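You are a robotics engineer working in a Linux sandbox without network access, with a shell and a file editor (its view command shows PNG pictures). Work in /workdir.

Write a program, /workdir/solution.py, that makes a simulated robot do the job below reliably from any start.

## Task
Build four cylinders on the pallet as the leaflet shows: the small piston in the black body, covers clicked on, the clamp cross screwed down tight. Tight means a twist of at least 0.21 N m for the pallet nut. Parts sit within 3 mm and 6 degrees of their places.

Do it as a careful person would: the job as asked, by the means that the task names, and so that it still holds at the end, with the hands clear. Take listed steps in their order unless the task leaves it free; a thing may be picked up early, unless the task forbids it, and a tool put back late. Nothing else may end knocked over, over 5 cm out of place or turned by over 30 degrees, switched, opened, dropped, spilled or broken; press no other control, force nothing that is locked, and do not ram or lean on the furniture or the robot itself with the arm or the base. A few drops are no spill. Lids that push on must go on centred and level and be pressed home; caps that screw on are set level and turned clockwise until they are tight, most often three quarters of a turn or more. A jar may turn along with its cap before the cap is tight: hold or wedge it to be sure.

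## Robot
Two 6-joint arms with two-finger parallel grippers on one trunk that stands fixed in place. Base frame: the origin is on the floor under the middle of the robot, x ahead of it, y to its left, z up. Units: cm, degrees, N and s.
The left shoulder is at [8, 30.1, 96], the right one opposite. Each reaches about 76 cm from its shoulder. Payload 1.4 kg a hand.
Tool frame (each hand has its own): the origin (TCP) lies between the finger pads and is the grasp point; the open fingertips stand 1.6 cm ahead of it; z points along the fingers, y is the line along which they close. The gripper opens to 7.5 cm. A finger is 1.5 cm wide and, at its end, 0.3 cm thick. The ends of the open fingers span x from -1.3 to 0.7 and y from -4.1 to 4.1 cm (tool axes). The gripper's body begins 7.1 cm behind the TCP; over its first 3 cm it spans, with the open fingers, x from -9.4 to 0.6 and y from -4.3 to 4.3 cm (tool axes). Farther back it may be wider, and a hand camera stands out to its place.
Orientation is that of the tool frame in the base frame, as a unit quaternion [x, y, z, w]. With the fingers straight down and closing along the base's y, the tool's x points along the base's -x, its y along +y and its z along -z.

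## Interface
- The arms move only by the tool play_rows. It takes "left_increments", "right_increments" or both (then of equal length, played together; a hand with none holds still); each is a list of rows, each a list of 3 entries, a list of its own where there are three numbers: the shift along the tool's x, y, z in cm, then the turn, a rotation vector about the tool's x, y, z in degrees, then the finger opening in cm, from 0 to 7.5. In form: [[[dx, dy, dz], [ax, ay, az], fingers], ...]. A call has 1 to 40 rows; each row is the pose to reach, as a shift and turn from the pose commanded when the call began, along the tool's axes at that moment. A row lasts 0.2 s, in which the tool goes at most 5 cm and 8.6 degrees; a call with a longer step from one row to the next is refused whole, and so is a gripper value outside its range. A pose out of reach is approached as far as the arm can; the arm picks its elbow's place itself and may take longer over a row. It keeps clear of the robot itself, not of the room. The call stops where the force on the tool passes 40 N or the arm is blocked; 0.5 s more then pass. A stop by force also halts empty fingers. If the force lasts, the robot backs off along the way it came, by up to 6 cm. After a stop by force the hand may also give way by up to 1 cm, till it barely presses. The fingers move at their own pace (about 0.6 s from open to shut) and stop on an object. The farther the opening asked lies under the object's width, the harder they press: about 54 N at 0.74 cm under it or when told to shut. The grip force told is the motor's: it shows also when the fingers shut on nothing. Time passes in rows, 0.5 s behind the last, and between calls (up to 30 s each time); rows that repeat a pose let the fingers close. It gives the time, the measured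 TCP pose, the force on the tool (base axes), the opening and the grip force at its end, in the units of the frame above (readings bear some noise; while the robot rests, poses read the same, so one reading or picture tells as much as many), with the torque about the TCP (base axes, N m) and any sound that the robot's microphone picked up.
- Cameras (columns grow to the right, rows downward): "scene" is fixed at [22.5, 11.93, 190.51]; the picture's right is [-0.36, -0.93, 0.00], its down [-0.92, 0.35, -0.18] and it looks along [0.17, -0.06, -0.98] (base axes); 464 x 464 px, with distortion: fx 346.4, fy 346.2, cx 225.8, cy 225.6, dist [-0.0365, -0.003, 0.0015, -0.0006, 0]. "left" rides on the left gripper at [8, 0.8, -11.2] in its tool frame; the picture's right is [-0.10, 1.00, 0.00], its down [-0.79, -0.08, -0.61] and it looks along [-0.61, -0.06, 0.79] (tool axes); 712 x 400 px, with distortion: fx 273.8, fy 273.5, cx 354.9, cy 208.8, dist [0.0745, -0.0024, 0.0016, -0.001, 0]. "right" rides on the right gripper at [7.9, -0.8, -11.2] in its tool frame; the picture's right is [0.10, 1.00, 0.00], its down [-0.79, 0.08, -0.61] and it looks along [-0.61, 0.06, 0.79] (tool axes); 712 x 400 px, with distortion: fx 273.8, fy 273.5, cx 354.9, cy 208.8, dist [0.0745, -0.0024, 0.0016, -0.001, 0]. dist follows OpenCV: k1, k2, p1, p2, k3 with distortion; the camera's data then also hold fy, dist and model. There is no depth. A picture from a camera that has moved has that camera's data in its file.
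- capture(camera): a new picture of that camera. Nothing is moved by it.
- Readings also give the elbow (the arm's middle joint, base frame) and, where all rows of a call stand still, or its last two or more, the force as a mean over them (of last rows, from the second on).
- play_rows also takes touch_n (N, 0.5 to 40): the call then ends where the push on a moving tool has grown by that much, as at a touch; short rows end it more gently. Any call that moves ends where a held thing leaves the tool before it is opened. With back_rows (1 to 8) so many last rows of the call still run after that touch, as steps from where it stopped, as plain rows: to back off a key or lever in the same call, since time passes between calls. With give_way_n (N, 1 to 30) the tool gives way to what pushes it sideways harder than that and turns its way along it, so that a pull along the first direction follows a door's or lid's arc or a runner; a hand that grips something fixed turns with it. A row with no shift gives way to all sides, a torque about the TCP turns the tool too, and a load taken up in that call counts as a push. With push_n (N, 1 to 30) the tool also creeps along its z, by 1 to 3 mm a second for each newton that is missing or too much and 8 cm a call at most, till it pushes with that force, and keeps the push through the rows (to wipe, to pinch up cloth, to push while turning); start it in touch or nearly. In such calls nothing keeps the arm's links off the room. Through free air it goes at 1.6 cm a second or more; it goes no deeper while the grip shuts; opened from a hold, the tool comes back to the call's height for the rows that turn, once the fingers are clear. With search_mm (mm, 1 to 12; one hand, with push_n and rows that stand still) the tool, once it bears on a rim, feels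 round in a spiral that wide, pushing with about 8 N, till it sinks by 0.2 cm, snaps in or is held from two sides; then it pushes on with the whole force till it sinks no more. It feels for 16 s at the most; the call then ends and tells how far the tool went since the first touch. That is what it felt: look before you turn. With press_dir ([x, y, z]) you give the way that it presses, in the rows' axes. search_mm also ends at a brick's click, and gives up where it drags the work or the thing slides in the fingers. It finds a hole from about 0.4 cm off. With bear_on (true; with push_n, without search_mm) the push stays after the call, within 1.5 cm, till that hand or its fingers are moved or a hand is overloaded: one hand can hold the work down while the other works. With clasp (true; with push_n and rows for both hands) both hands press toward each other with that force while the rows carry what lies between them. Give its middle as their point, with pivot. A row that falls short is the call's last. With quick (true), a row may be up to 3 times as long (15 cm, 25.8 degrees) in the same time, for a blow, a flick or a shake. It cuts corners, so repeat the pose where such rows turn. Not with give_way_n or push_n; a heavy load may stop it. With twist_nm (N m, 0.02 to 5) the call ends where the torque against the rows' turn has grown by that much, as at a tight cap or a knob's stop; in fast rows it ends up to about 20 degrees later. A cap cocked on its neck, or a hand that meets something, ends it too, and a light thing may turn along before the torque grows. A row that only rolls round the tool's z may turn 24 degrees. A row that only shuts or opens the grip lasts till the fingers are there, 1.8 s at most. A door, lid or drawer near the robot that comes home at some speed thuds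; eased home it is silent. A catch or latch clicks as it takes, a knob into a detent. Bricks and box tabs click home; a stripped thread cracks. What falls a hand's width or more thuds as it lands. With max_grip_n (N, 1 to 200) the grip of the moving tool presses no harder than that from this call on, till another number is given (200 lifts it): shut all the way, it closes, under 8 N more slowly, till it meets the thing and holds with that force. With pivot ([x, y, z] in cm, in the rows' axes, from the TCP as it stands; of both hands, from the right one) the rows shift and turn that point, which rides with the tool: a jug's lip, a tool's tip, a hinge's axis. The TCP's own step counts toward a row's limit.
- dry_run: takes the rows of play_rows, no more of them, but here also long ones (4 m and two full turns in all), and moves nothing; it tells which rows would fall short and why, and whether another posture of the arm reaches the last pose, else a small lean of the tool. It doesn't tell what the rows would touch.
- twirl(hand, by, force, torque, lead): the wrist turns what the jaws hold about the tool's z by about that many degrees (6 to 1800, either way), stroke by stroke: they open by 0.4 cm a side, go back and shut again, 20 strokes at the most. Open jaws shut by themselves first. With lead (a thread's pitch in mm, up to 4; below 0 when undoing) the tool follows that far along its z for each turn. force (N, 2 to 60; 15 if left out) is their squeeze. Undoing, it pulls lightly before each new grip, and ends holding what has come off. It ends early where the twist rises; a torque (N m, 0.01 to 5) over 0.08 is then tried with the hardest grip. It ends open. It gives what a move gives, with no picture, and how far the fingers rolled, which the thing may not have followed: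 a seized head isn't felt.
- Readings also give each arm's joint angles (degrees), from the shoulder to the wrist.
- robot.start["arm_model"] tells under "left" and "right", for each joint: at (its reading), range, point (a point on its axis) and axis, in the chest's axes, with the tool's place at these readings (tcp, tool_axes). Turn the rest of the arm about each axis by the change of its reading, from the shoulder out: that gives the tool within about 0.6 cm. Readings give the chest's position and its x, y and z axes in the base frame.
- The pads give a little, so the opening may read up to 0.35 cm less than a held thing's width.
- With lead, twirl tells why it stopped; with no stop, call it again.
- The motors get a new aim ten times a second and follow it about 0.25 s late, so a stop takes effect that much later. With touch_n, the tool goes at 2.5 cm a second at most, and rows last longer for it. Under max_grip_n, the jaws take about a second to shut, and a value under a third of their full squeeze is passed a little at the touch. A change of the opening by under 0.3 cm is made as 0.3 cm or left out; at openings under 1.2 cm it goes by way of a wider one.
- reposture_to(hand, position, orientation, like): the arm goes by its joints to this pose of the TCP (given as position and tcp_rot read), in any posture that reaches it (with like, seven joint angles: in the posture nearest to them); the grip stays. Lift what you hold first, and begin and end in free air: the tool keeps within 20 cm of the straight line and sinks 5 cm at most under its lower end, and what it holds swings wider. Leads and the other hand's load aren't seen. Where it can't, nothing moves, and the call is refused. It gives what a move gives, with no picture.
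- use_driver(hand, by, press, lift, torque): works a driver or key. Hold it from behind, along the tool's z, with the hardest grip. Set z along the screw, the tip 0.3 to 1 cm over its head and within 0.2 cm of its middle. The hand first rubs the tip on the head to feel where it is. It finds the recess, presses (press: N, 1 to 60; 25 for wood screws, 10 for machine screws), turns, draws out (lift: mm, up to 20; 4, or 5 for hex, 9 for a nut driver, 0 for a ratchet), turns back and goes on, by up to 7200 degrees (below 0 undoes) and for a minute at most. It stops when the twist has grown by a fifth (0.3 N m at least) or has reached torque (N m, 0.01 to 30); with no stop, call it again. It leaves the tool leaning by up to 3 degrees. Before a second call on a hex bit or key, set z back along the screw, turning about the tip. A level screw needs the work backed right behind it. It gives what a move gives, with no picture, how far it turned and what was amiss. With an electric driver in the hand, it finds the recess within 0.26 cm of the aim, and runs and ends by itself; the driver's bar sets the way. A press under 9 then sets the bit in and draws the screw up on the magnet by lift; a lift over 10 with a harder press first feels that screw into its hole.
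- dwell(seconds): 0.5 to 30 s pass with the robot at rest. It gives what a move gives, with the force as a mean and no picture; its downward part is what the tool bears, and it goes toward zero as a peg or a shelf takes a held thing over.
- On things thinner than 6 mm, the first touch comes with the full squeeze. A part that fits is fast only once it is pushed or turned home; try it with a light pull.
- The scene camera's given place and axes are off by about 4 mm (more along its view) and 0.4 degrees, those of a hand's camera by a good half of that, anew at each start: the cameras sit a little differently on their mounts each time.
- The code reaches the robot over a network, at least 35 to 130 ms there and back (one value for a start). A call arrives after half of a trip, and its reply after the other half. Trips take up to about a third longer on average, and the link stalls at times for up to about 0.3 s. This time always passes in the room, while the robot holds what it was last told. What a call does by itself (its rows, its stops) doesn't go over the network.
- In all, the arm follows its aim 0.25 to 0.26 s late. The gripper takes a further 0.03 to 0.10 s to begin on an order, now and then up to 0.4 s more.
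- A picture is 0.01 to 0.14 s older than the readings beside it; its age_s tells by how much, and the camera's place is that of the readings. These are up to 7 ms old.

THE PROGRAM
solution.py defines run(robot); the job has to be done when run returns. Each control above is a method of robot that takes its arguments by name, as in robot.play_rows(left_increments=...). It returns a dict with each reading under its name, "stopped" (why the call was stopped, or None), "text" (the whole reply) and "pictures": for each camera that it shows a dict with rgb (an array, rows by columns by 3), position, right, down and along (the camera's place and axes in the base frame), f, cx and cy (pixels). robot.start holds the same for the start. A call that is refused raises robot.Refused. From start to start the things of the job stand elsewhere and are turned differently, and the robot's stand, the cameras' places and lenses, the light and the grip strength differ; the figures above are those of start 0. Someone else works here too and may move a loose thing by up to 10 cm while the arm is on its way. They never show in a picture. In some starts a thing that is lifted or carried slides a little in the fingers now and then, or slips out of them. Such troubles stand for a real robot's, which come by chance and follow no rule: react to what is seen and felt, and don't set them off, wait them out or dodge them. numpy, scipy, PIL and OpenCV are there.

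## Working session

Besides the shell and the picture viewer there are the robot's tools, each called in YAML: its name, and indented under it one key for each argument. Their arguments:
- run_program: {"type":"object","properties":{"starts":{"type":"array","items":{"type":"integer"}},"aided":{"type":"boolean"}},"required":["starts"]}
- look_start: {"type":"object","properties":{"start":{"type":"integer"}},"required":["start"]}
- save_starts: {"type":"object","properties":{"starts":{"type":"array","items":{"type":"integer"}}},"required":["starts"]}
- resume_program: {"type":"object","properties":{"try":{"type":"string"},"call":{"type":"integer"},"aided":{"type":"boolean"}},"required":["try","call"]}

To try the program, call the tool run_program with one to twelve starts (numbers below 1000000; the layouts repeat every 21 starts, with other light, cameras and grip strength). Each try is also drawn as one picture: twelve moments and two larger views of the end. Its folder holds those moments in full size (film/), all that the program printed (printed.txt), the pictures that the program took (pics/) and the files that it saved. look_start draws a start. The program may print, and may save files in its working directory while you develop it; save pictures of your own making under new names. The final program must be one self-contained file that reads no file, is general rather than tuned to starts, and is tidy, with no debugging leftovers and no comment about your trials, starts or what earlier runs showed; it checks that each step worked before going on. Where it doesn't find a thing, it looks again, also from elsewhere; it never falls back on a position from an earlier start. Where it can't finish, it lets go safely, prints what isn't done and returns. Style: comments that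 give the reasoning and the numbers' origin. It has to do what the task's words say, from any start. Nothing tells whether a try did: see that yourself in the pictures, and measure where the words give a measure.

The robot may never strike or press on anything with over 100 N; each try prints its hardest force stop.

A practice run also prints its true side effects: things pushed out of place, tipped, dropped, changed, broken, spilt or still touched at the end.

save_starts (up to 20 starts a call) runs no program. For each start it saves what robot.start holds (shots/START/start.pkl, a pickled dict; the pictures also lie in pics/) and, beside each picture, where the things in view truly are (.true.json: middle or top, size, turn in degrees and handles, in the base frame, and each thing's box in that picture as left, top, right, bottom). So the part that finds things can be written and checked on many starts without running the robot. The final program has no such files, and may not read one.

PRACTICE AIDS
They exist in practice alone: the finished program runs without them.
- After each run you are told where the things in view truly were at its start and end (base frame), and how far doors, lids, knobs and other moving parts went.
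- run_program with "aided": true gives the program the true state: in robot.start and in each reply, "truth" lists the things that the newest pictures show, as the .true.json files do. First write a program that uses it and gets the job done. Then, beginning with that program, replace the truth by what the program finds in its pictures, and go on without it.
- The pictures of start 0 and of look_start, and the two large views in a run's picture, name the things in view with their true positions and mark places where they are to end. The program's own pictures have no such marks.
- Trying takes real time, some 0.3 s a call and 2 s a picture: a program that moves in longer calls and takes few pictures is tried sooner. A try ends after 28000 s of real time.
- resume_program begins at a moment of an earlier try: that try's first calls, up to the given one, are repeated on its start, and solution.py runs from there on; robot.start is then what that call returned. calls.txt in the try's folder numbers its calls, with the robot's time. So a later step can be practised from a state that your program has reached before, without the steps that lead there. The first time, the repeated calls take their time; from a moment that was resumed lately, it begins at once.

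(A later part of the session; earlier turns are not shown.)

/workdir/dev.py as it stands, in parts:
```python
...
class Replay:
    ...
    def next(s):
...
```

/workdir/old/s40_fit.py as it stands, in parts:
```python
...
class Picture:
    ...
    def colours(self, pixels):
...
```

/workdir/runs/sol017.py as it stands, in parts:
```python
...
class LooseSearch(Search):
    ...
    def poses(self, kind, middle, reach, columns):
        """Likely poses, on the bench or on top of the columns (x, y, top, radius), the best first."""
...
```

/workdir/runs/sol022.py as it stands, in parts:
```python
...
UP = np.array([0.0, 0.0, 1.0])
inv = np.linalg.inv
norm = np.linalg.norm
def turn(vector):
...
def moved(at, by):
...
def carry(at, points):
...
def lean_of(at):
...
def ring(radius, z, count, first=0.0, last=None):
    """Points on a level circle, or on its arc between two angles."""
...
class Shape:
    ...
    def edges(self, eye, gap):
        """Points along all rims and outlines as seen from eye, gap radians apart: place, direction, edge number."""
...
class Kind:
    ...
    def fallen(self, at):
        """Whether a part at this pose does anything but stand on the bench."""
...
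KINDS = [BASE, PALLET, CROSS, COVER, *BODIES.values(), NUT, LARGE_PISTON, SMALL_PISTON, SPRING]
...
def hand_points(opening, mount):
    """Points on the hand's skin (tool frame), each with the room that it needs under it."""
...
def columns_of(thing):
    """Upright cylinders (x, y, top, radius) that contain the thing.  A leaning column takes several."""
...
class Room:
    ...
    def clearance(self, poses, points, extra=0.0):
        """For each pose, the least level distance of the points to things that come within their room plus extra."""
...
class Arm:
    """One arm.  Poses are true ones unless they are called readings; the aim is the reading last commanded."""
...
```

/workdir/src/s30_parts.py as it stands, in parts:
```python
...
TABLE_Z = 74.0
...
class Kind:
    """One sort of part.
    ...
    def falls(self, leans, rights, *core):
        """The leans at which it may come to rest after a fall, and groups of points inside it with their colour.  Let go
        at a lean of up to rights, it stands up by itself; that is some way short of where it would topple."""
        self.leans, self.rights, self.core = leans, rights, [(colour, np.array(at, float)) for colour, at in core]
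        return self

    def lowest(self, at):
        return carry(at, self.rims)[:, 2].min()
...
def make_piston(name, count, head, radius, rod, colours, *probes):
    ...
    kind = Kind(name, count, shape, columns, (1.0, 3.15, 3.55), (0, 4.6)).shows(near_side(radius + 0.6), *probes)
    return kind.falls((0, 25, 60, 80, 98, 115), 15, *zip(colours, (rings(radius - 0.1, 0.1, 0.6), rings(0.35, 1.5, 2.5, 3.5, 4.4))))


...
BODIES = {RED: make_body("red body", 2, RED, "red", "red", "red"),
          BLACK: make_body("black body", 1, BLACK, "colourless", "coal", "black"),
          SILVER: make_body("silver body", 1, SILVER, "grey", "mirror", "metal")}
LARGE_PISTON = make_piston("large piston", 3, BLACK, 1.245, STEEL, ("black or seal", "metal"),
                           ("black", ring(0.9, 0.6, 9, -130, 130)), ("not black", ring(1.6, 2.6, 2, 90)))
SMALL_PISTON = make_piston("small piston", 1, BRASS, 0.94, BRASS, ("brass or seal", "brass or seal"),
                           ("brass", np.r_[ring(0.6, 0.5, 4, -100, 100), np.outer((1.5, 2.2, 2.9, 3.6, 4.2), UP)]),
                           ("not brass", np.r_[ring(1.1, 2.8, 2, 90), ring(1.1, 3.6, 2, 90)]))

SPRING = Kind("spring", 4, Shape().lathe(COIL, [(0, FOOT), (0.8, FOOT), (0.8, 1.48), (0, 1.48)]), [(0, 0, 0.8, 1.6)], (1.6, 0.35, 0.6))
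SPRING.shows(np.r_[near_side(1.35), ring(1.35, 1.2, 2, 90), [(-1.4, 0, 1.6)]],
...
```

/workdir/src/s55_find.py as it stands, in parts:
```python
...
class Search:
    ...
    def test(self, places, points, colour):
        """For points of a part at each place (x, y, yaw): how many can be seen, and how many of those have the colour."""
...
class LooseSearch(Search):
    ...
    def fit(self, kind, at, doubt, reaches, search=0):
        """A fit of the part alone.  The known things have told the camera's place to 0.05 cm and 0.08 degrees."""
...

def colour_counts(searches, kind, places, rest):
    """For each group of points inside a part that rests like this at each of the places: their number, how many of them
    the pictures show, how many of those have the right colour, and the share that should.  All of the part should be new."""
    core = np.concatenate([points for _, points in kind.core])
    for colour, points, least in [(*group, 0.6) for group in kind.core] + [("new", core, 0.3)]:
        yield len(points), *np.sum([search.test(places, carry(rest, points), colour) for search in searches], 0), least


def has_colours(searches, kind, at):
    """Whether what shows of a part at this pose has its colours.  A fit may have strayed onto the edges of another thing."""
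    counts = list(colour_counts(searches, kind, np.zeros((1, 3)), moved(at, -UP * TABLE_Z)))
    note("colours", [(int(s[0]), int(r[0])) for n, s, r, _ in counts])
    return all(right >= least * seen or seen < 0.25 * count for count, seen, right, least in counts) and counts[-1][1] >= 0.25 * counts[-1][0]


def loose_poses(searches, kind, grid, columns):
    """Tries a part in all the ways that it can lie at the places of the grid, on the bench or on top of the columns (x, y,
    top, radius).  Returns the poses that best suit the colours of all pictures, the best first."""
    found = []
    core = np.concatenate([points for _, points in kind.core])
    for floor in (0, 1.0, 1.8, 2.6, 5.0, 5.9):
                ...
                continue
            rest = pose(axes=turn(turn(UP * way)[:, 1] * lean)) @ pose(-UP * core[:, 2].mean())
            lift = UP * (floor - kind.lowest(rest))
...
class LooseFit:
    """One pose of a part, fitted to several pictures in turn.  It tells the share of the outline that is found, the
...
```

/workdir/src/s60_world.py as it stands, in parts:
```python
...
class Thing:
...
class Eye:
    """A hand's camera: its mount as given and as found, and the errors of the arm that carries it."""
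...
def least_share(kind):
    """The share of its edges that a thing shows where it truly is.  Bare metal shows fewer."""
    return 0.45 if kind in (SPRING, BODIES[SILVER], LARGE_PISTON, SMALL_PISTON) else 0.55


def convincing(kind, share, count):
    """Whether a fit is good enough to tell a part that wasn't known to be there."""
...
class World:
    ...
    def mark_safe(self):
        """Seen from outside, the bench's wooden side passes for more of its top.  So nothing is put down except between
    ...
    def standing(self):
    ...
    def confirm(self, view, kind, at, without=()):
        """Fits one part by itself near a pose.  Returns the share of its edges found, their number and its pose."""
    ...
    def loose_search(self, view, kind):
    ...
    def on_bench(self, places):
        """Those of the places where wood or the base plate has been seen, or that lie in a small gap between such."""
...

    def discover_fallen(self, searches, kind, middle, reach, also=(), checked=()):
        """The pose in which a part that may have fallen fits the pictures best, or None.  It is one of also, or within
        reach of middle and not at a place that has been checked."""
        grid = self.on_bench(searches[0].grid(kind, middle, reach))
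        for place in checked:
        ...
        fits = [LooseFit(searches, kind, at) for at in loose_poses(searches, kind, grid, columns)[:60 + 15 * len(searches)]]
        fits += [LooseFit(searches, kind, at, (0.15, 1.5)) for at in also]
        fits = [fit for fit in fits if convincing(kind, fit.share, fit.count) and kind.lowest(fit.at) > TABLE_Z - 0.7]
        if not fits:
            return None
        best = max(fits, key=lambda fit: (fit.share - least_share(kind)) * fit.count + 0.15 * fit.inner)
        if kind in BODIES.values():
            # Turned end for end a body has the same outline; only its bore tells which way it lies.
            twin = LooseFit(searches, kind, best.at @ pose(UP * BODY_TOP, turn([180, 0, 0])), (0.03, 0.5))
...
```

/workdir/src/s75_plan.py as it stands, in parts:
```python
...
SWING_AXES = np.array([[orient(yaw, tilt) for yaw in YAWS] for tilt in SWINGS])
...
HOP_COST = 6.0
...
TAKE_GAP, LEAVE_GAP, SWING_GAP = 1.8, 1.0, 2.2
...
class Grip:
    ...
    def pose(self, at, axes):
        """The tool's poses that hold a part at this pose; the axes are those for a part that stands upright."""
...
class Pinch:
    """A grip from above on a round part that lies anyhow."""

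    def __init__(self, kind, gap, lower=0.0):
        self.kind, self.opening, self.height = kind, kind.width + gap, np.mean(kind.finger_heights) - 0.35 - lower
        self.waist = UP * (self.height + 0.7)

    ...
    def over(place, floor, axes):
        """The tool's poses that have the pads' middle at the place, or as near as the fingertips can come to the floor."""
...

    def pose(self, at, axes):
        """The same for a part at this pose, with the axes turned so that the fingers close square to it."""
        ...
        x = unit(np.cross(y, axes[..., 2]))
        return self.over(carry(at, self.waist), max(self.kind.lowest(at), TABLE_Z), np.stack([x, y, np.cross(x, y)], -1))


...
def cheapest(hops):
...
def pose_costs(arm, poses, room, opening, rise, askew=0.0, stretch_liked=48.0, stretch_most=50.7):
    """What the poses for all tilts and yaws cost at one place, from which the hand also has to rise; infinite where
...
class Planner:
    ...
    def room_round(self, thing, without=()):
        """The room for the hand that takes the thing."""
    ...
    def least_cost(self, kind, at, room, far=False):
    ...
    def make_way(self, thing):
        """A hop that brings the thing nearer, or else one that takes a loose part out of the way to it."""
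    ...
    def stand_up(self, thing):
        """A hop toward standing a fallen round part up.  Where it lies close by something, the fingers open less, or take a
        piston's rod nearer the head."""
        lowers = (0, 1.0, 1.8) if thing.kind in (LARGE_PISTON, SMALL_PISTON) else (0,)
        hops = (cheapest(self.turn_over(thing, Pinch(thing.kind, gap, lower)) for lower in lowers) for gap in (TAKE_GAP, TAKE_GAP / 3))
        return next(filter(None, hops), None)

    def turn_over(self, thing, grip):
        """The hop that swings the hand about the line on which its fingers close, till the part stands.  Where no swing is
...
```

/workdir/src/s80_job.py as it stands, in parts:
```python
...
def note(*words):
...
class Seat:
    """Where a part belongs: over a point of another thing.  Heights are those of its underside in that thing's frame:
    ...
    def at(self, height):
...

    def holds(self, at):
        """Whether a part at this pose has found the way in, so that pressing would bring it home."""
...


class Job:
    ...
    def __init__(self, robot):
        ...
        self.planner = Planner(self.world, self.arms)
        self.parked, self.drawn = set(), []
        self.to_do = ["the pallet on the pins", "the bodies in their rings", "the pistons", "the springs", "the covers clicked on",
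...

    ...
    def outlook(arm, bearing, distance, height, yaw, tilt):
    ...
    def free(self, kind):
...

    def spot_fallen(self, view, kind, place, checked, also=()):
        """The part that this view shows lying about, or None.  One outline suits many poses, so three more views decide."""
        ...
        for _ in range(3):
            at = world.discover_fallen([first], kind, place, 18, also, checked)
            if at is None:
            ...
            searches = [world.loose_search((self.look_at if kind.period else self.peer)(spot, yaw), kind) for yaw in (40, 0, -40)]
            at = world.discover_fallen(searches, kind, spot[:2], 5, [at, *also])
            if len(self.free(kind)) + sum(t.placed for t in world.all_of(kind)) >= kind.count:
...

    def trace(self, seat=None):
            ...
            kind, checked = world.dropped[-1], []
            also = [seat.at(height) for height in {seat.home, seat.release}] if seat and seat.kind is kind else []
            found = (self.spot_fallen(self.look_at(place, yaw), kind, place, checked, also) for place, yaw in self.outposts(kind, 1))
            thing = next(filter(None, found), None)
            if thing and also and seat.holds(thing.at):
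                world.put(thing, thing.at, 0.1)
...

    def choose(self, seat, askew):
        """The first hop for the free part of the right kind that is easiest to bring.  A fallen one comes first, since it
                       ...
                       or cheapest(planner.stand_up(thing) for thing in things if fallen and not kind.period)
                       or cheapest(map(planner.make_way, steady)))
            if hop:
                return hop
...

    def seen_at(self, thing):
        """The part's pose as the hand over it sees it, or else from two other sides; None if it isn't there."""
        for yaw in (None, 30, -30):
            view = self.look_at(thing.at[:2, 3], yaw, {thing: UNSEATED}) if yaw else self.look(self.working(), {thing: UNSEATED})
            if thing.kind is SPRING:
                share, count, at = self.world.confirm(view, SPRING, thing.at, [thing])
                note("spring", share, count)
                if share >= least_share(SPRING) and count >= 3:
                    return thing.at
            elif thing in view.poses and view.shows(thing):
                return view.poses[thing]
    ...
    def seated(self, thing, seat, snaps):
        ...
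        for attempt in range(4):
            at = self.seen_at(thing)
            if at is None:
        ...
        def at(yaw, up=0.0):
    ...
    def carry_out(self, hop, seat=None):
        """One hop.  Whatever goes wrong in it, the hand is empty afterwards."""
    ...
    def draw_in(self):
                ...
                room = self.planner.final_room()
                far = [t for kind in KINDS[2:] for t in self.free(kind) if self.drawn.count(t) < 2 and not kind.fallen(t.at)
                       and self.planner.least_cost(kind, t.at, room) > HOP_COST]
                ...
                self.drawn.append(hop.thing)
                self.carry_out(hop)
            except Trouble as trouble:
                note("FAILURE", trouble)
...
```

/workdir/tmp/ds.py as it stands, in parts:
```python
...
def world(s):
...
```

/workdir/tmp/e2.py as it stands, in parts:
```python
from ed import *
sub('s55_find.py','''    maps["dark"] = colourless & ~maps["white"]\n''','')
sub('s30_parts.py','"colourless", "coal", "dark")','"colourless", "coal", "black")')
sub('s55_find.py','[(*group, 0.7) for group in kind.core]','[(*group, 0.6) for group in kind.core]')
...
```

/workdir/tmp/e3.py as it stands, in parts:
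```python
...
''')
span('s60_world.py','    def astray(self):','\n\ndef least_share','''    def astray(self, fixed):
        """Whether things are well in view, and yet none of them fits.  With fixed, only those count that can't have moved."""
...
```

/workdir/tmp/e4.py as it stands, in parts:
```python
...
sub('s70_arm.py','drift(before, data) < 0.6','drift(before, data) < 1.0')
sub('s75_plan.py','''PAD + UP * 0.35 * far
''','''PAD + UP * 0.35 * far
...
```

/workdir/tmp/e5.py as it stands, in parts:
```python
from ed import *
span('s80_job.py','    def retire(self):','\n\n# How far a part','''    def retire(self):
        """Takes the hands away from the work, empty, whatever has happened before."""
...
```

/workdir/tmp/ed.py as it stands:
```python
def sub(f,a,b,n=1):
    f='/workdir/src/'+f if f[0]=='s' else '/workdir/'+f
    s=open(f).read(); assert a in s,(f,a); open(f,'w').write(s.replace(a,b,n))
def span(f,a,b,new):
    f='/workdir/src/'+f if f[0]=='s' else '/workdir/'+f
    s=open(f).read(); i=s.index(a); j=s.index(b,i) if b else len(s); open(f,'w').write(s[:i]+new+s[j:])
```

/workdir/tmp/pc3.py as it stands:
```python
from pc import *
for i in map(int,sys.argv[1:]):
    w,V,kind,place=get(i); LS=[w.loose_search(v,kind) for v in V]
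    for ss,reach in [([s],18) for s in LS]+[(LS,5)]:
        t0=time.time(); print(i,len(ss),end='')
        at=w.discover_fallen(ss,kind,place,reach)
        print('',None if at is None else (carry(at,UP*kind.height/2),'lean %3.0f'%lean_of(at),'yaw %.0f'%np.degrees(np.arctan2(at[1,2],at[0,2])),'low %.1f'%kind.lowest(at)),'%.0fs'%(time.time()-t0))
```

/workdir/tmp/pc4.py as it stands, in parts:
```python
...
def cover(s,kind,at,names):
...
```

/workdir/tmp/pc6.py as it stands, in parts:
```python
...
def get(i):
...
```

```bash
cd /workdir/tmp && cat > e1.py <<'E'
from ed import *
span('s55_find.py','def colour_counts(','def loose_poses(','''def has_colours(searches, kind, at):
    """Whether enough shows of a part at this pose, and has its colours.  A fit may have strayed onto another thing's edges."""
    for colour, points, least in kind.core:
        seen, right = np.sum([search.test(np.zeros((1, 3)), carry(at, points) - UP * TABLE_Z, colour) for search in searches], (0, 2))
        shown = seen >= 0.25 * len(points)
        note("%s %d/%d" % (colour, right, seen))
        if shown and right < (least - 0.1) * seen:
            return False
    return shown


''')
sub('s55_find.py','''    core = np.concatenate([points for _, points in kind.core])
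    for floor in (0, 1.0, 1.8, 2.6, 5.0, 5.9):
        under = columns[abs(columns[:, 2] - TABLE_Z - floor) < 0.45]
''','''    # The heights of the bench, the base plate, the pallet, its rings, a body's mouth, its top and a cover's.
    for floor in (0, 1.0, 1.8, 2.6, 4.2, 5.0, 5.9):
        under = columns[abs(columns[:, 2] - TABLE_Z - floor - 0.2) < 0.65]
''')
sub('s55_find.py','pose(-UP * core[:, 2].mean())','pose(-UP * kind.core[-1][1][:, 2].mean())')
sub('s55_find.py','''in [(*group, 0.6) for group in kind.core] + [("new", core, 0.3)]:''','in kind.core:')
sub('s30_parts.py','''        """The leans at which it may come to rest after a fall, and groups of points inside it with their colour.  Let go
        at a lean of up to rights, it stands up by itself; that is some way short of where it would topple."""
        self.leans, self.rights, self.core = leans, rights, [(colour, np.array(at, float)) for colour, at in core]
''','''        """The leans at which it may come to rest after a fall, and groups of points inside it with their colour.  Let go
        at a lean of up to rights, it stands up by itself; that is some way short of where it would topple."""
        self.leans, self.rights = leans, rights
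        # Each group is kept with the share of it that should show the colour.  The whole part should show as new.
        self.core = [(colour, np.array(at, float), 0.6) for colour, at in core] + [("new", np.concatenate([at for _, at in core]), 0.3)]
''')
sub('s30_parts.py','(0, 25, 60, 80, 98, 115)','(0, 22, 44, 62, 80, 98, 115)')
sub('s60_world.py','''        fits = [fit for fit in fits if convincing(kind, fit.share, fit.count) and kind.lowest(fit.at) > TABLE_Z - 0.7]
        if not fits:
            return None
        best = max(fits, key=lambda fit: (fit.share - least_share(kind)) * fit.count + 0.15 * fit.inner)
''','''        fits = [fit for fit in fits if convincing(kind, fit.share, fit.count) and kind.lowest(fit.at) > TABLE_Z - 0.7]
        fits.sort(key=lambda fit: (least_share(kind) - fit.share) * fit.count - 0.15 * fit.inner)
        best = next((fit for fit in fits if has_colours(searches, kind, fit.at)), None)
        if not best:
            return None
''')
# 2 spring
sub('s80_job.py','''    def seen_at(self, thing):
        """The part's pose as the hand over it sees it, or else from two other sides; None if it isn't there."""
''','''    def seen_at(self, thing, seat):
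        """The part's pose as the hand over it sees it, or else from two other sides; None if it isn't there.  Of a spring
        only the top shows, and the rod leaves it no other place than its seat."""
''')
sub('s80_job.py','''                share, count, at = self.world.confirm(view, SPRING, thing.at, [thing])
''','''                share, count, _ = self.world.confirm(view, SPRING, seat.at(seat.home), [thing])
''')
sub('s80_job.py','''count >= 3:
                    return thing.at
''','''count >= 3:
                    return seat.at(seat.home)
''')
sub('s80_job.py','at = self.seen_at(thing)','at = self.seen_at(thing, seat)')
E
python e1.py; (python pc6.py 0 2 4 6 8 > o1.txt 2>&1 & python pc6.py 1 3 5 7 9 > o2.txt 2>&1; wait); cat o1.txt o2.txt | sed -E 's/ +/ /g; s/array//g' | awk '{ if (length($0)>260) print substr($0,1,90) " ... " substr($0,length($0)-160); else print }'
```

```text
0 small piston 1 brass or seal 3/7 brass or seal 1/2 brass or seal 27/27 new 27/29 loose 3 0.71 24.0 0.0 (([54.91, -0.63, 76.27]), 'lean 27', 'low 73.8') 4s
0 small piston 3 None 2s
2 black body 1 black 22/24 new 18/24 loose 16 0.84 68.0 10.0 (([53.8 , 16.47, 79.61]), 'lean 53', 'low 77.1') 4s
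2 black body 3 None 0s
4 large piston 1 None 6s
4 large piston 3 None 10s
6 spring 1 steel 22/22 new 7/22 loose 5 0.83 17.4 -2.5 (([52.07, 15.71, 78.96]), 'lean 2', 'low 78.2') 3s
6 spring 3 steel 0/32 None 6s
8 large piston 1 black or seal 6/6 metal 10/32 black or seal 8/13 metal 28/32 new 32/45 loose 3 0.69 51.6 1.5 (([53. , 3.51, 81.22]), 'lean 46', 'low 78.7') 6s
8 large piston 3 black or seal 15/15 metal 28/96 None 9s
1 small piston 1 brass or seal 2/2 brass or seal 30/30 new 32/32 loose 8 0.89 37.6 0.0 (([52.97, -4.1 , 78.11]), 'lean 20', 'low 75.7') 6s
1 small piston 3 None 3s
3 large piston 1 black or seal 16/16 metal 32/32 new 38/48 loose 4 0.81 59.0 4.25 (([54.4 , 15.26, 79.71]), 'lean 125', 'low 78.1') 5s
3 large piston 3 None 8s
5 small piston 1 brass or seal 11/16 brass or seal 19/32 new 46/48 loose 13 0.96 45.2 1.5 (([49.15, -7.07, 76.22]), 'lean 74', 'low 74.7') 2s
5 small piston 3 brass or seal 31/48 brass or seal 93/96 new 144/144 loose 2 0.76 182.6 -1.0 (([49.48, -6.84, 75.66]), 'lean 71', 'low 74.0') 2s
7 spring 1 steel 15/18 new 8/18 loose 19 0.86 12.6 1.5 (([ 49.16, -12.64, 74.82]), 'lean 83', 'low 73.9') 4s
7 spring 3 None 6s
9 spring 1 steel 24/24 new 15/24 loose 20 0.83 16.2 2.0 (([51.46, 4.73, 76.58]), 'lean 2', 'low 75.8') 5s
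9 spring 3 steel 44/46 new 27/46 loose 10 0.89 35.6 6.0 coils 1.56 1.56 (([51.5 , 4.77, 76.61]), 'lean 0', 'low 75.8') 9s
```

```bash
cd /workdir/tmp && cat > e1.py <<'E'
from ed import *
sub('s60_world.py','''    def discover_fallen(self, searches, kind, middle, reach, also=(), checked=()):
        """The pose in which a part that may have fallen fits the pictures best, or None.  It is one of also, or within
        reach of middle and not at a place that has been checked."""''','''    def discover_fallen(self, searches, kind, middle, reach, seats=(), guesses=(), checked=()):
        """The pose in which a part that may have fallen fits the pictures best, or None.  It is near one of the seats or
        guesses, or within reach of middle and not at a place that has been checked.  In its seat, metal mirrors the body."""''')
sub('s60_world.py','for at in also]','for at in [*seats, *guesses]]')
sub('s60_world.py','''        best = next((fit for fit in fits if has_colours(searches, kind, fit.at)), None)''','''        best = next((fit for fit in fits if any(norm((fit.at - at)[:3, 3]) < 0.4 for at in seats) or has_colours(searches, kind, fit.at)), None)''')
sub('s80_job.py','''    def spot_fallen(self, view, kind, place, checked, also=()):''','''    def spot_fallen(self, view, kind, place, checked, seats=()):''')
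sub('s80_job.py','place, 18, also, checked)','place, 18, seats, checked=checked)')
sub('s80_job.py','spot[:2], 5, [at, *also])','spot[:2], 5, seats, [at])')
sub('s80_job.py','''            also = [seat.at(height)''','''            seats = [seat.at(height)''')
sub('s80_job.py','''place, checked, also) for place''','''place, checked, seats) for place''')
sub('s80_job.py','''if thing and also and seat''','''if thing and seats and seat''')
E
python e1.py; cat > x3.py <<'E'
from pc6 import *
w,V,kind,place,also=get(0); LS=[w.loose_search(v,kind) for v in V]
ss=LS[1:]
grid=w.on_bench(ss[0].grid(kind,place,5)); columns=np.concatenate([columns_of(t) for t in w.standing() if t.placed])
P=loose_poses(ss,kind,grid,columns); print(len(P))
for at in P[:8]:
    f=LooseFit(ss,kind,at); print(at[:3,3],lean_of(at).round(),f.share,f.count, f.count and (f.at[:3,3],lean_of(f.at).round()))
best=[]
for yaw in range(0,360,20):
  for lean in (35,50):
    at=pose((*place,78.0),turn(UP*yaw)@turn([0,lean,0])); at=moved(at,-at[:3,2]*[1,1,0]*0.3)
    f=LooseFit(ss,kind,at)
    if f.count: best.append((round(f.share,2),f.count,f.at))
best.sort(key=lambda b:-b[0])
for s,c,at in best[:3]: print(s,c,at[:3,3],lean_of(at),kind.lowest(at),has_colours(ss,kind,at))
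w,V,kind,place,also=get(2); LS=[w.loose_search(v,kind) for v in V]
at=w.discover_fallen(LS[:1],kind,place,18,checked=[np.array([53.8,16.5])]); print(at[:3,3],lean_of(at))
E
python x3.py
```

```text
0
    brass or seal 4/380.78 169.0 [50.15 -1.15 77.83] 49.93299090070697 77.1441103729316 False
    brass or seal 1/370.77 168.0 [50.12 -1.1  77.8 ] 48.71932656388149 77.12028491948877 False
    brass or seal 4/380.75 171.0 [50.18 -1.09 77.79] 48.077738124537056 77.11863333815099 False
    black 21/21    new 20/21        loose 11 0.97 33.0 -2.0[68.8  27.32 77.47] 175.45758740882374
```

```bash
cd /workdir/tmp && cat > e1.py <<'E'
from ed import *
sub('s55_find.py','''    # The heights of the bench, the base plate, the pallet, its rings, a body's mouth, its top and a cover's.
    for floor in (0, 1.0, 1.8, 2.6, 4.2, 5.0, 5.9):
        under = columns[abs(columns[:, 2] - TABLE_Z - floor - 0.2) < 0.65]
''','''    # The heights of the bench, the base plate, the pallet, its rings, a body and a cover.
    for floor in (0, 1.0, 1.8, 2.6, 5.0, 5.9):
        under = columns[abs(columns[:, 2] - TABLE_Z - floor) < 0.45]
''')
sub('s30_parts.py','(0, 22, 44, 62, 80, 98, 115)','(0, 25, 60, 80, 98, 115)')
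sub('s30_parts.py','''SPRING = Kind(''','''PISTONS = (LARGE_PISTON, SMALL_PISTON)

SPRING = Kind(''')
sub('s30_parts.py','''ring(1.1, 3.6, 2, 90)]))

PISTONS''','''ring(1.1, 3.6, 2, 90)]))
PISTONS''')
sub('s75_plan.py','in (LARGE_PISTON, SMALL_PISTON)','in PISTONS')
sub('s60_world.py','(SPRING, BODIES[SILVER], LARGE_PISTON, SMALL_PISTON)','(SPRING, BODIES[SILVER], *PISTONS)')
sub('s80_job.py','''    def holds(self, at):''','''    def landings(self):
        """The poses in which a part may end that falls straight onto the seat.  A piston may lodge aslant in the bore's mouth."""
        aslant = [self.at(2.1) @ pose(axes=turn(UP * yaw) @ turn([0, 45, 0])) @ pose((-0.4, 0, -0.2)) for yaw in range(0, 360, 24)]
        return [self.at(height) for height in {self.home, self.release}] + aslant * (self.kind in PISTONS)

    def holds(self, at):''')
sub('s80_job.py','''[seat.at(height) for height in {seat.home, seat.release}] if seat and''','''seat.landings() if seat and''')
sub('s60_world.py','''        fits += [LooseFit(searches, kind, at, (0.15, 1.5)) for at in [*seats, *guesses]]''','''        fits += [LooseFit(searches, kind, at, (0.15, 1.5) if lean_of(at) < 3 else (0.3, 8.0)) for at in [*seats, *guesses]]''')
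E
python e1.py; cat pc4.py | cut -c1-200 | head -20; cat pc5.py | cut -c1-200 | head -20; cat > x3.py <<'E'
from pc6 import *
for i in (0,1,8):
    w,V,kind,place,also=get(i); LS=[w.loose_search(v,kind) for v in V]
    p=min([t for t in w.things if 'body' in t.kind.name],key=lambda t:norm(t.at[:2,3]-place))
    seats=Seat(kind,p,(0,0),.4,2.8).landings()
    for ss,reach in ((LS[:1],18),(LS[1:],5)):
        at=w.discover_fallen(ss,kind,place,reach,seats); print(at is not None and (at[:3,3],lean_of(at).round(),inv(p.at)@at[:,3]))
E
python x3.py
```

```text
from pc import *
from scipy.optimize import minimize
def cover(s,kind,at,names):
    c=s.to_camera@at; px=s.picture.project(carry(c,kind.rims)); lo=np.floor(px.min(0)).astype(int).clip(0); hi=np.minimum(np.ceil(px.max(0)).astype(int)+1,[s.picture.width,s.picture.height])
    u,v=[a.ravel() for a in np.meshgrid(np.arange(lo[0],hi[0]),np.arange(lo[1],hi[1]))]
    if not len(u): return 0,0
    d=cast([(kind.shape,c)],s.picture.rays(np.c_[u,v]))[0]; ok=(d<1e3)&(s.known[v//3,u//3]>d-.4)
    m=np.any([s.maps[n][v,u] for n in names],0)&s.maps['new'][v,u]
    k=(norm(c[:3,3])/s.picture.focal[0])**2
    return (ok&m).sum()*k,(ok&~m).sum()*k
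ims=[]
INIT={1:((56.3,-18.9,74.9),98,170),2:((56.4,-10.9,76.3),102,-95),3:((52.3,-9.45,75.1),82,62),8:((44.33,8.27,74.75),98,-107),6:((39.54,-4.15,74.94),102,-42),4:((35.7,-16.6,74.9),102,0)}
for i in map(int,sys.argv[1:]):
    w,V,kind,place=get(i); LS=[w.loose_search(v,kind) for v in V]; names={c for c,_ in kind.core}
    def P(x): return pose(x[:3],turn(UP*x[4]*15)@turn([0,x[3]*15,0]))@pose(-UP*2.3)
    def f(x): a,b=np.sum([cover(s,kind,P(x),names) for s in LS],0); return b-a
    p,l,y=INIT[i]; x0=np.r_[p,l/15,y/15]
    x=minimize(f,x0,method='Nelder-Mead',options=dict(initial_simplex=np.r_[[x0],x0+.4*np.eye(5)],maxfev=250)).x
    at=P(x); F=LooseFit(LS,kind,at,(.15,2.))
    print(i,x[:3],x[3:]*15,np.array([cover(s,kind,at,names) for s in LS]).ravel(),'%.2f %.0f'%(F.share,F.count))
from pc import *
ims=[]
for i,k,mid in ((4,0,(35.7,-16.6)),(7,1,(35.8,22.4)),(6,1,(39.5,-4.2)),(2,0,(56.6,-10.8)),(9,0,(43.6,3.4))):
    w,V,kind,place=get(i); s=w.loose_search(V[k],kind)
    columns = np.concatenate([columns_of(t) for t in w.standing() if t.placed])
    P=loose_poses([s],kind,place,18,columns); M=np.array([carry(at,UP*kind.height/2) for at in P])
    near=np.flatnonzero(norm(M[:,:2]-mid,axis=1)<2.5)
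    print(i,len(P),[(int(j),int(lean_of(P[j])),int(np.degrees(np.arctan2(P[j][1,2],P[j][0,2]))),round(LooseFit([s],kind,P[j]).share,2)) for j in near[:12]])
    im=(255*(s.picture.raw/255.)**.7).astype(np.uint8); m=s.maps['new']; im[m]=im[m]*.6+np.array([0,100,0])
    for u in s.picture.project(carry(s.to_camera,M[:55])): cv2.circle(im,tuple(u.astype(int).tolist()),2,(255,0,255),-1)
    ims.append(im)
dev.montage(ims,2,scale=.85)
        loose 5 0.81 42.0 1.25(array([50.11, -1.15, 77.89]), np.float64(52.0), array([0.2 , 0.35, 2.09, 1.  ]))
        loose 1 0.76 168.0 11.25(array([50.11, -1.11, 77.82]), np.float64(49.0), array([0.23, 0.34, 2.02, 1.  ]))
        loose 9 0.75 74.6 0.0(array([50.11, -1.08, 77.86]), np.float64(54.0), array([0.26, 0.32, 2.06, 1.  ]))
        loose 3 0.76 164.0 0.0(array([50.15, -1.16, 77.83]), np.float64(50.0), array([0.17, 0.29, 2.03, 1.  ]))
        loose 3 0.83 36.2 1.5(array([47.75,  3.37, 76.2 ]), np.float64(0.0), array([ 0.01, -0.  ,  0.4 ,  1.  ]))
        loose 2 0.79 135.4 0.25(array([47.74,  3.4 , 76.2 ]), np.float64(0.0), array([ 0.  , -0.03,  0.4 ,  1.  ]))
```

```bash
cd /workdir/tmp && cat > x4.py <<'E'
from pc6 import *
def planner(w,V):
    arms=[]
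    for side in (1,-1):
        a=Arm.__new__(Arm); a.side=side; a.name='lr'[side<0]; a.eye=Eye(side,V[0].eye.mount,0); a.eye.errors.values=V[0].eye.errors.values*(side==V[0].eye.errors.side); a.errors=a.eye.errors; a.reading=Job.outlook(a,*Job.PARK); arms.append(a)
    w.mark_safe(); return Planner(w,arms)
if __name__=='__main__':
  for i in (0,5):
    w,V,kind,place,also=get(i); LS=[w.loose_search(v,kind) for v in V]
    p=min([t for t in w.things if 'body' in t.kind.name],key=lambda t:norm(t.at[:2,3]-place))
    at=w.discover_fallen(LS[1:],kind,place,5,Seat(kind,p,(0,0),.4,2.8).landings()); print(at[:3,3],at[:3,2])
    t=Thing(kind,at,0); w.things.append(t); P=planner(w,V)
    for gap in (1.8,.6):
        for lower in (-.5,0,1,1.8):
            g=Pinch(kind,gap,lower); poses=g.pose(at,SWING_AXES); sq=abs(SWING_AXES[...,1]@at[:3,2])<.045
            room=P.room_round(t)
            h=P.turn_over(t,g); print(gap,lower,h and (h.arm.name,round(h.cost,1),round(lean_of(h.goal))),[ (int((np.isfinite(pose_costs(a,poses,room,g.opening,4.5))&sq).sum())) for a in P.arms], 'clear',room.clearance(poses[sq],hand_points(g.opening,V[0].eye.mount)).max())
E
python x4.py
```

```text
        loose 1 0.76 168.0 11.25[50.11 -1.11 77.82] [ 0.65 -0.38  0.66]
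1.8 -0.5 ('l', np.float64(9.7), 14) [7, 8] clear 6.271939
1.8 0 ('l', np.float64(9.5), 14) [7, 7] clear 5.793799
1.8 1 None [0, 0] clear 0.2
1.8 1.8 None [0, 0] clear 0.0
0.6 -0.5 ('l', np.float64(9.7), 14) [7, 9] clear 6.3925586
0.6 0 ('l', np.float64(9.5), 14) [7, 7] clear 5.9144187
0.6 1 None [0, 0] clear 0.0
0.6 1.8 None [0, 0] clear 0.0
    brass or seal 31/48    brass or seal 93/96    new 144/144        loose 2 0.76 182.6 -1.0[47.53 -7.82 74.92] [0.85 0.43 0.32]
1.8 -0.5 None [0, 0] clear 0.0
1.8 0 None [0, 0] clear 0.0
1.8 1 None [0, 0] clear 0.0
1.8 1.8 None [0, 0] clear 0.0
0.6 -0.5 None [0, 0] clear 0.0
0.6 0 None [0, 0] clear 0.0
0.6 1 None [0, 0] clear 0.0
0.6 1.8 None [0, 0] clear 0.0
```

```bash
cd /workdir/tmp && cat > e1.py <<'E'
from ed import *
sub('s75_plan.py','''    """A grip from above on a round part that lies anyhow."""

    def __init__(self, kind, gap, lower=0.0):
        self.kind, self.opening, self.height = kind, kind.width + gap, np.mean(kind.finger_heights) - 0.35 - lower
''','''    """A grip from above on a round part that lies anyhow.  The fingertips go no more than depth under its axis."""

    def __init__(self, kind, gap, depth, lower):
        self.kind, self.opening, self.depth = kind, kind.width + gap, depth
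        self.height = np.mean(kind.finger_heights) - 0.35 - lower
''')
sub('s75_plan.py','''        return self.over(carry(at, self.waist), max(self.kind.lowest(at), TABLE_Z), np.stack([x, y, np.cross(x, y)], -1))''','''        place = carry(at, self.waist)
        return self.over(place, max(self.kind.lowest(at), TABLE_Z, place[2] - self.depth - 0.15), np.stack([x, y, np.cross(x, y)], -1))''')
sub('s75_plan.py','''the fingers open less, or take a
        piston's rod nearer the head."""''','''the fingers open less, go less
        deep, or take a piston's rod nearer the head."""''')
sub('s75_plan.py','''        hops = (cheapest(self.turn_over(thing, Pinch(thing.kind, gap, lower)) for lower in lowers) for gap in (TAKE_GAP, TAKE_GAP / 3))
''','''        hops = (cheapest(self.turn_over(thing, Pinch(thing.kind, gap, depth, lower)) for lower in lowers)
                for gap, depth in ((TAKE_GAP, 2.0), (TAKE_GAP / 3, 2.0), (TAKE_GAP / 3, 0.3)))
''')
E
python e1.py; sed -i 's/g=Pinch(kind,gap,lower)/g=Pinch(kind,gap,.3,lower)/; s/for i in (0,5)/for i in (5,)/' x4.py; python x4.py
```

```text
    brass or seal 31/48    brass or seal 93/96    new 144/144        loose 2 0.76 182.6 -1.0[47.53 -7.82 74.92] [0.85 0.43 0.32]
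1.8 -0.5 ('r', np.float64(30.5), 91) [8, 9] clear 1.4
1.8 0 ('r', np.float64(35.3), 91) [0, 4] clear 0.56
1.8 1 ('r', np.float64(31.5), 91) [6, 11] clear 0.99937993
1.8 1.8 ('r', np.float64(31.8), 91) [8, 11] clear 1.07876
0.6 -0.5 ('r', np.float64(30.4), 91) [8, 11] clear 1.71814
0.6 0 ('r', np.float64(36.1), 91) [0, 2] clear 0.4
0.6 1 ('r', np.float64(31.5), 91) [6, 8] clear 0.99937993
0.6 1.8 ('r', np.float64(32.1), 91) [8, 11] clear 0.87876
```

```bash
cd /workdir/tmp && cat > e1.py <<'E'
from ed import *
sub('s80_job.py','''                       or cheapest(map(planner.make_way, steady)))
''','''                       or self.make_way(steady, 4))
''')
sub('s80_job.py','''    def choose(self, seat, askew):''','''    def make_way(self, things, most):
        """The cheapest hop that makes one of these parts easier to take, or None.  Each gets so many such hops at most."""
        hops = {self.planner.make_way(thing): thing for thing in things if self.helped.count(thing) < most}
        hop = cheapest(hops)
        if hop:
            self.helped.append(hops[hop])
        return hop

    def choose(self, seat, askew):''')
span('s80_job.py','''                far = [t for kind in KINDS[2:]''','''                self.carry_out(hop)
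            except''','''                hop = self.make_way([t for kind in KINDS[2:] for t in self.free(kind)
                                     if not kind.fallen(t.at) and self.planner.least_cost(kind, t.at, room) > HOP_COST], 2)
                if not hop:
                    return
''')
sub('s80_job.py','self.parked, self.drawn = set(), []','self.parked, self.helped = set(), []')
sub('s55_find.py','''        note("%s %d/%d" % (colour, right, seen))
''','')
E
python e1.py; (python fl2.py 0 1 2 3 4 5 6 7 > o1.txt 2>&1; python pc3.py 0 1 2 3 >> o1.txt 2>&1) & (python fl2.py 8 9 10 11 12 13 14 > o2.txt 2>&1; python pc3.py 4 5 6 7 8 9 >> o2.txt 2>&1); wait; cat o1.txt o2.txt | sed -E 's/ +/ /g; s/array//g; s/np.float64//g; s/loose [0-9]+ //' | cut -c1-120 | grep -vE "^[0-9]+ 1 "
```

```text
0 red body 1 0.9 59.0 21.75 (([48.53, 9.51, 78.35]), 'lean 115', 'low 75.9') 5s
0 red body 2 0.94 105.0 41.25 (([48.65, 9.42, 78.2 ]), 'lean 115', 'low 75.7') 9s
1 black body 1 0.91 43.0 25.5 (([53.96, 4.09, 78.56]), 'lean 8', 'low 76.7') 4s
1 black body 2 0.98 65.0 68.75 (([55.02, 3.62, 77.4 ]), 'lean 5', 'low 75.7') 8s
2 silver body 1 0.89 31.6 27.25 (([46.94, 11.02, 77.19]), 'lean 31', 'low 74.8') 4s
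2 silver body 2 0.86 59.0 21.25 (([46.67, 10.9 , 76.98]), 'lean 31', 'low 74.6') 8s
3 black body 1 1.0 15.0 -1.25 (([59.45, 4.1 , 76.72]), 'lean 65', 'low 74.3') 1s
3 black body 2 1.0 69.0 7.25 (([61.07, 3.35, 75.7 ]), 'lean 178', 'low 74.0') 3s
4 red body 1 0.97 31.0 41.75 (([42.74, -0.81, 77.63]), 'lean 1', 'low 76.0') 4s
4 red body 2 1.0 60.0 84.25 (([42.86, -0.91, 77.42]), 'lean 1', 'low 75.8') 10s
5 red body 1 0.98 54.0 13.0 (([38.33, 32.07, 76.15]), 'lean 89', 'low 74.2') 1s
5 red body 2 1.0 116.0 32.25 (([38.36, 32.1 , 76.18]), 'lean 89', 'low 74.2') 2s
6 black body 1 0.99 69.0 9.0 (([37.69, -8.63, 75.88]), 'lean 179', 'low 74.3') 2s
6 black body 2 0.98 129.0 10.75 (([37.74, -8.66, 75.71]), 'lean 180', 'low 74.1') 3s
7 black body 1 1.0 63.0 2.75 (([42.15, 26.24, 75.78]), 'lean 89', 'low 73.8') 1s
7 black body 2 1.0 126.0 15.75 (([42.17, 26.34, 76.03]), 'lean 89', 'low 74.0') 2s
0 3 0.99 130.0 -3.25 (([45.1 , -0.41, 74.71]), 'lean 98', 'yaw 38', 'low 73.9') 1s
1 3 0.69 139.0 -3.0 (([ 56. , -19.45, 74.81]), 'lean 95', 'yaw 162', 'low 74.0') 2s
2 3 None 2s
3 3 0.78 136.2 -2.0 (([52.32, -9.26, 75.17]), 'lean 80', 'yaw 66', 'low 73.9') 1s
8 red body 1 1.0 59.0 29.75 (([38.1 , 15.21, 75.79]), 'lean 0', 'low 74.2') 1s
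8 red body 2 1.0 117.0 64.25 (([38.16, 15.18, 75.77]), 'lean 0', 'low 74.2') 2s
9 black body 1 None 0s
9 black body 2 None 0s
10 black body 1 None 0s
10 black body 2 None 0s
11 black body 1 0.88 34.0 -1.25 (([61.1 , 7.19, 76.18]), 'lean 152', 'low 73.9') 3s
11 black body 2 0.91 87.0 8.75 (([61.39, 7.09, 75.95]), 'lean 88', 'low 73.9') 2s
12 black body 1 1.0 56.0 7.75 (([43.6 , 23.17, 75.95]), 'lean 90', 'low 74.0') 2s
12 black body 2 1.0 115.0 14.5 (([43.58, 23.19, 75.95]), 'lean 90', 'low 74.0') 2s
13 black body 1 0.97 58.0 23.5 (([40.67, 19.16, 75.59]), 'lean 0', 'low 74.0') 3s
13 black body 2 None 0s
14 silver body 1 0.81 34.8 24.0 (([46.13, 28.12, 75.59]), 'lean 8', 'low 73.8') 3s
14 silver body 2 0.76 52.8 45.25 (([46.4 , 28. , 75.21]), 'lean 9', 'low 73.4') 3s
5 3 0.96 126.2 1.25 (([50.79, -5.93, 75. ]), 'lean 102', 'yaw 30', 'low 74.1') 4s
6 3 0.73 143.2 -3.0 (([39.39, -4.29, 74.95]), 'lean 102', 'yaw -42', 'low 74.0') 3s
7 3 0.96 138.0 -5.25 (([35.8 , 22.41, 74.89]), 'lean 101', 'yaw -16', 'low 74.0') 3s
8 3 0.83 143.0 -0.75 (([44.35, 8.28, 74.66]), 'lean 100', 'yaw -107', 'low 73.8') 1s
9 3 0.88 45.0 4.75 coils 1.0 1.63 (([43.48, 3.46, 74.82]), 'lean 90', 'yaw 150', 'low 74.0') 1s
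```

```bash
cd /workdir; ls; ls runs | tail -30; wc -l src/*; cat build.sh; ls old tmp
```

```text
__pycache__
build.sh
dev.py
dev_tail.py
ex_base.py
old
pics
runs
shots
solution.py
src
start0
tmp
020_start47
020_start48
020_start49
020_start50
020_start51
020_start52
020_start53
020_start54
020_start55
020_start56
020_start57
020_start58
021_start51
022_start59
022_start60
022_start61
022_start62
022_start63
022_start64
022_start65
022_start66
022_start67
sol012.py
sol014.py
sol016.py
sol017.py
sol019.py
sol020.py
sol021.py
sol022.py
     9 src/s00_head.py
    75 src/s10_geom.py
   123 src/s20_shape.py
   183 src/s30_parts.py
   211 src/s40_fit.py
    58 src/s45_hand.py
    95 src/s50_kin.py
   221 src/s55_find.py
   385 src/s60_world.py
    68 src/s65_room.py
   228 src/s70_arm.py
   297 src/s75_plan.py
   630 src/s80_job.py
  2583 total
#!/bin/bash
# build.sh [extra file]: the development build; "final": without the harness
cd /workdir
if [ "$1" = final ]; then cat src/s*.py | grep -v '^ *note(' > solution.py; else cat src/s*.py $1 dev_tail.py > solution.py; fi
python -m py_compile solution.py && wc -l solution.py
old:
s30_parts.py
s40_fit.py
src012
src_ctx2
src_ctx6
src_ctx7
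src_ctx8
src_ctx9

tmp:
M.pkl
a.png
a.txt
a0.png
a1.png
a1.py
age.py
age2.py
age3.py
age4.py
b.png
b.txt
b1.py
b2.py
b3.py
b4.py
ba.py
c1.py
c2.pkl
c2.py
c3.py
c4.pkl
c4.py
c5.py
c6.py
cnt.py
crop.py
d1.py
d1.txt
d2.txt
dr.py
ds
ds.py
dump.log
dump.py
e1.py
e2.py
e3.py
e4.py
e5.py
e6.py
e7.py
e8.py
e9.py
ed.py
ev.py
ex.py
ex_base.py
ex_cam.py
ex_drop.py
ex_ins.py
ex_short.py
f1.py
fake
fake.py
fl.py
fl2.py
fl3.py
fl4.py
h.png
hl.py
k1.py
key.sh
lag.py
lg.sh
lint.py
m1.py
m2.py
o1.txt
o2.txt
p1.txt
p2.txt
pc.py
pc2.py
pc3.py
pc4.py
pc5.py
pc6.py
pc_true_5.pkl
pins.py
pm.py
pr.py
press.py
q1.py
replay.py
rp
s0.png
sc0.png
sc1.png
servo.py
servo2.py
sp1.py
sp2.py
sp_012_start0.pkl
sp_012_start3.pkl
sp_012_start6.pkl
sp_014_start11.pkl
sp_019_start43.pkl
sv.py
sv2.py
sv3.py
t1.py
t2.py
t3.py
t4.py
top0.png
top1.png
x1.py
x2.py
x3.py
x4.py
```

```bash
cd /workdir; cat tmp/fl2.py; cat tmp/pc3.py
```

```text
from fl import *
def note(*a): print('   ',*[round(x,2) if isinstance(x,float) else x for x in a],end='')
S['note']=note
for i,(run,ns,name,place) in enumerate(CASES):
    if len(sys.argv)>1 and str(i) not in sys.argv[1:]: continue
    w,V=views(run,ns,name,np.array(place)); kind=KN[name]
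    LS=[w.loose_search(v,kind) for v in V]
    for ss,reach in ((LS[:1],18),(LS,5)):
        t0=time.time(); print(i,name,len(ss),end='')
        at=w.discover_fallen(ss,kind,place,reach)
        print('',None if at is None else (carry(at,UP*1.6),'lean %3.0f'%lean_of(at),'low %.1f'%kind.lowest(at)),'%.0fs'%(time.time()-t0))
from pc import *
for i in map(int,sys.argv[1:]):
    w,V,kind,place=get(i); LS=[w.loose_search(v,kind) for v in V]
    for ss,reach in [([s],18) for s in LS]+[(LS,5)]:
        t0=time.time(); print(i,len(ss),end='')
        at=w.discover_fallen(ss,kind,place,reach)
        print('',None if at is None else (carry(at,UP*kind.height/2),'lean %3.0f'%lean_of(at),'yaw %.0f'%np.degrees(np.arctan2(at[1,2],at[0,2])),'low %.1f'%kind.lowest(at)),'%.0fs'%(time.time()-t0))
```

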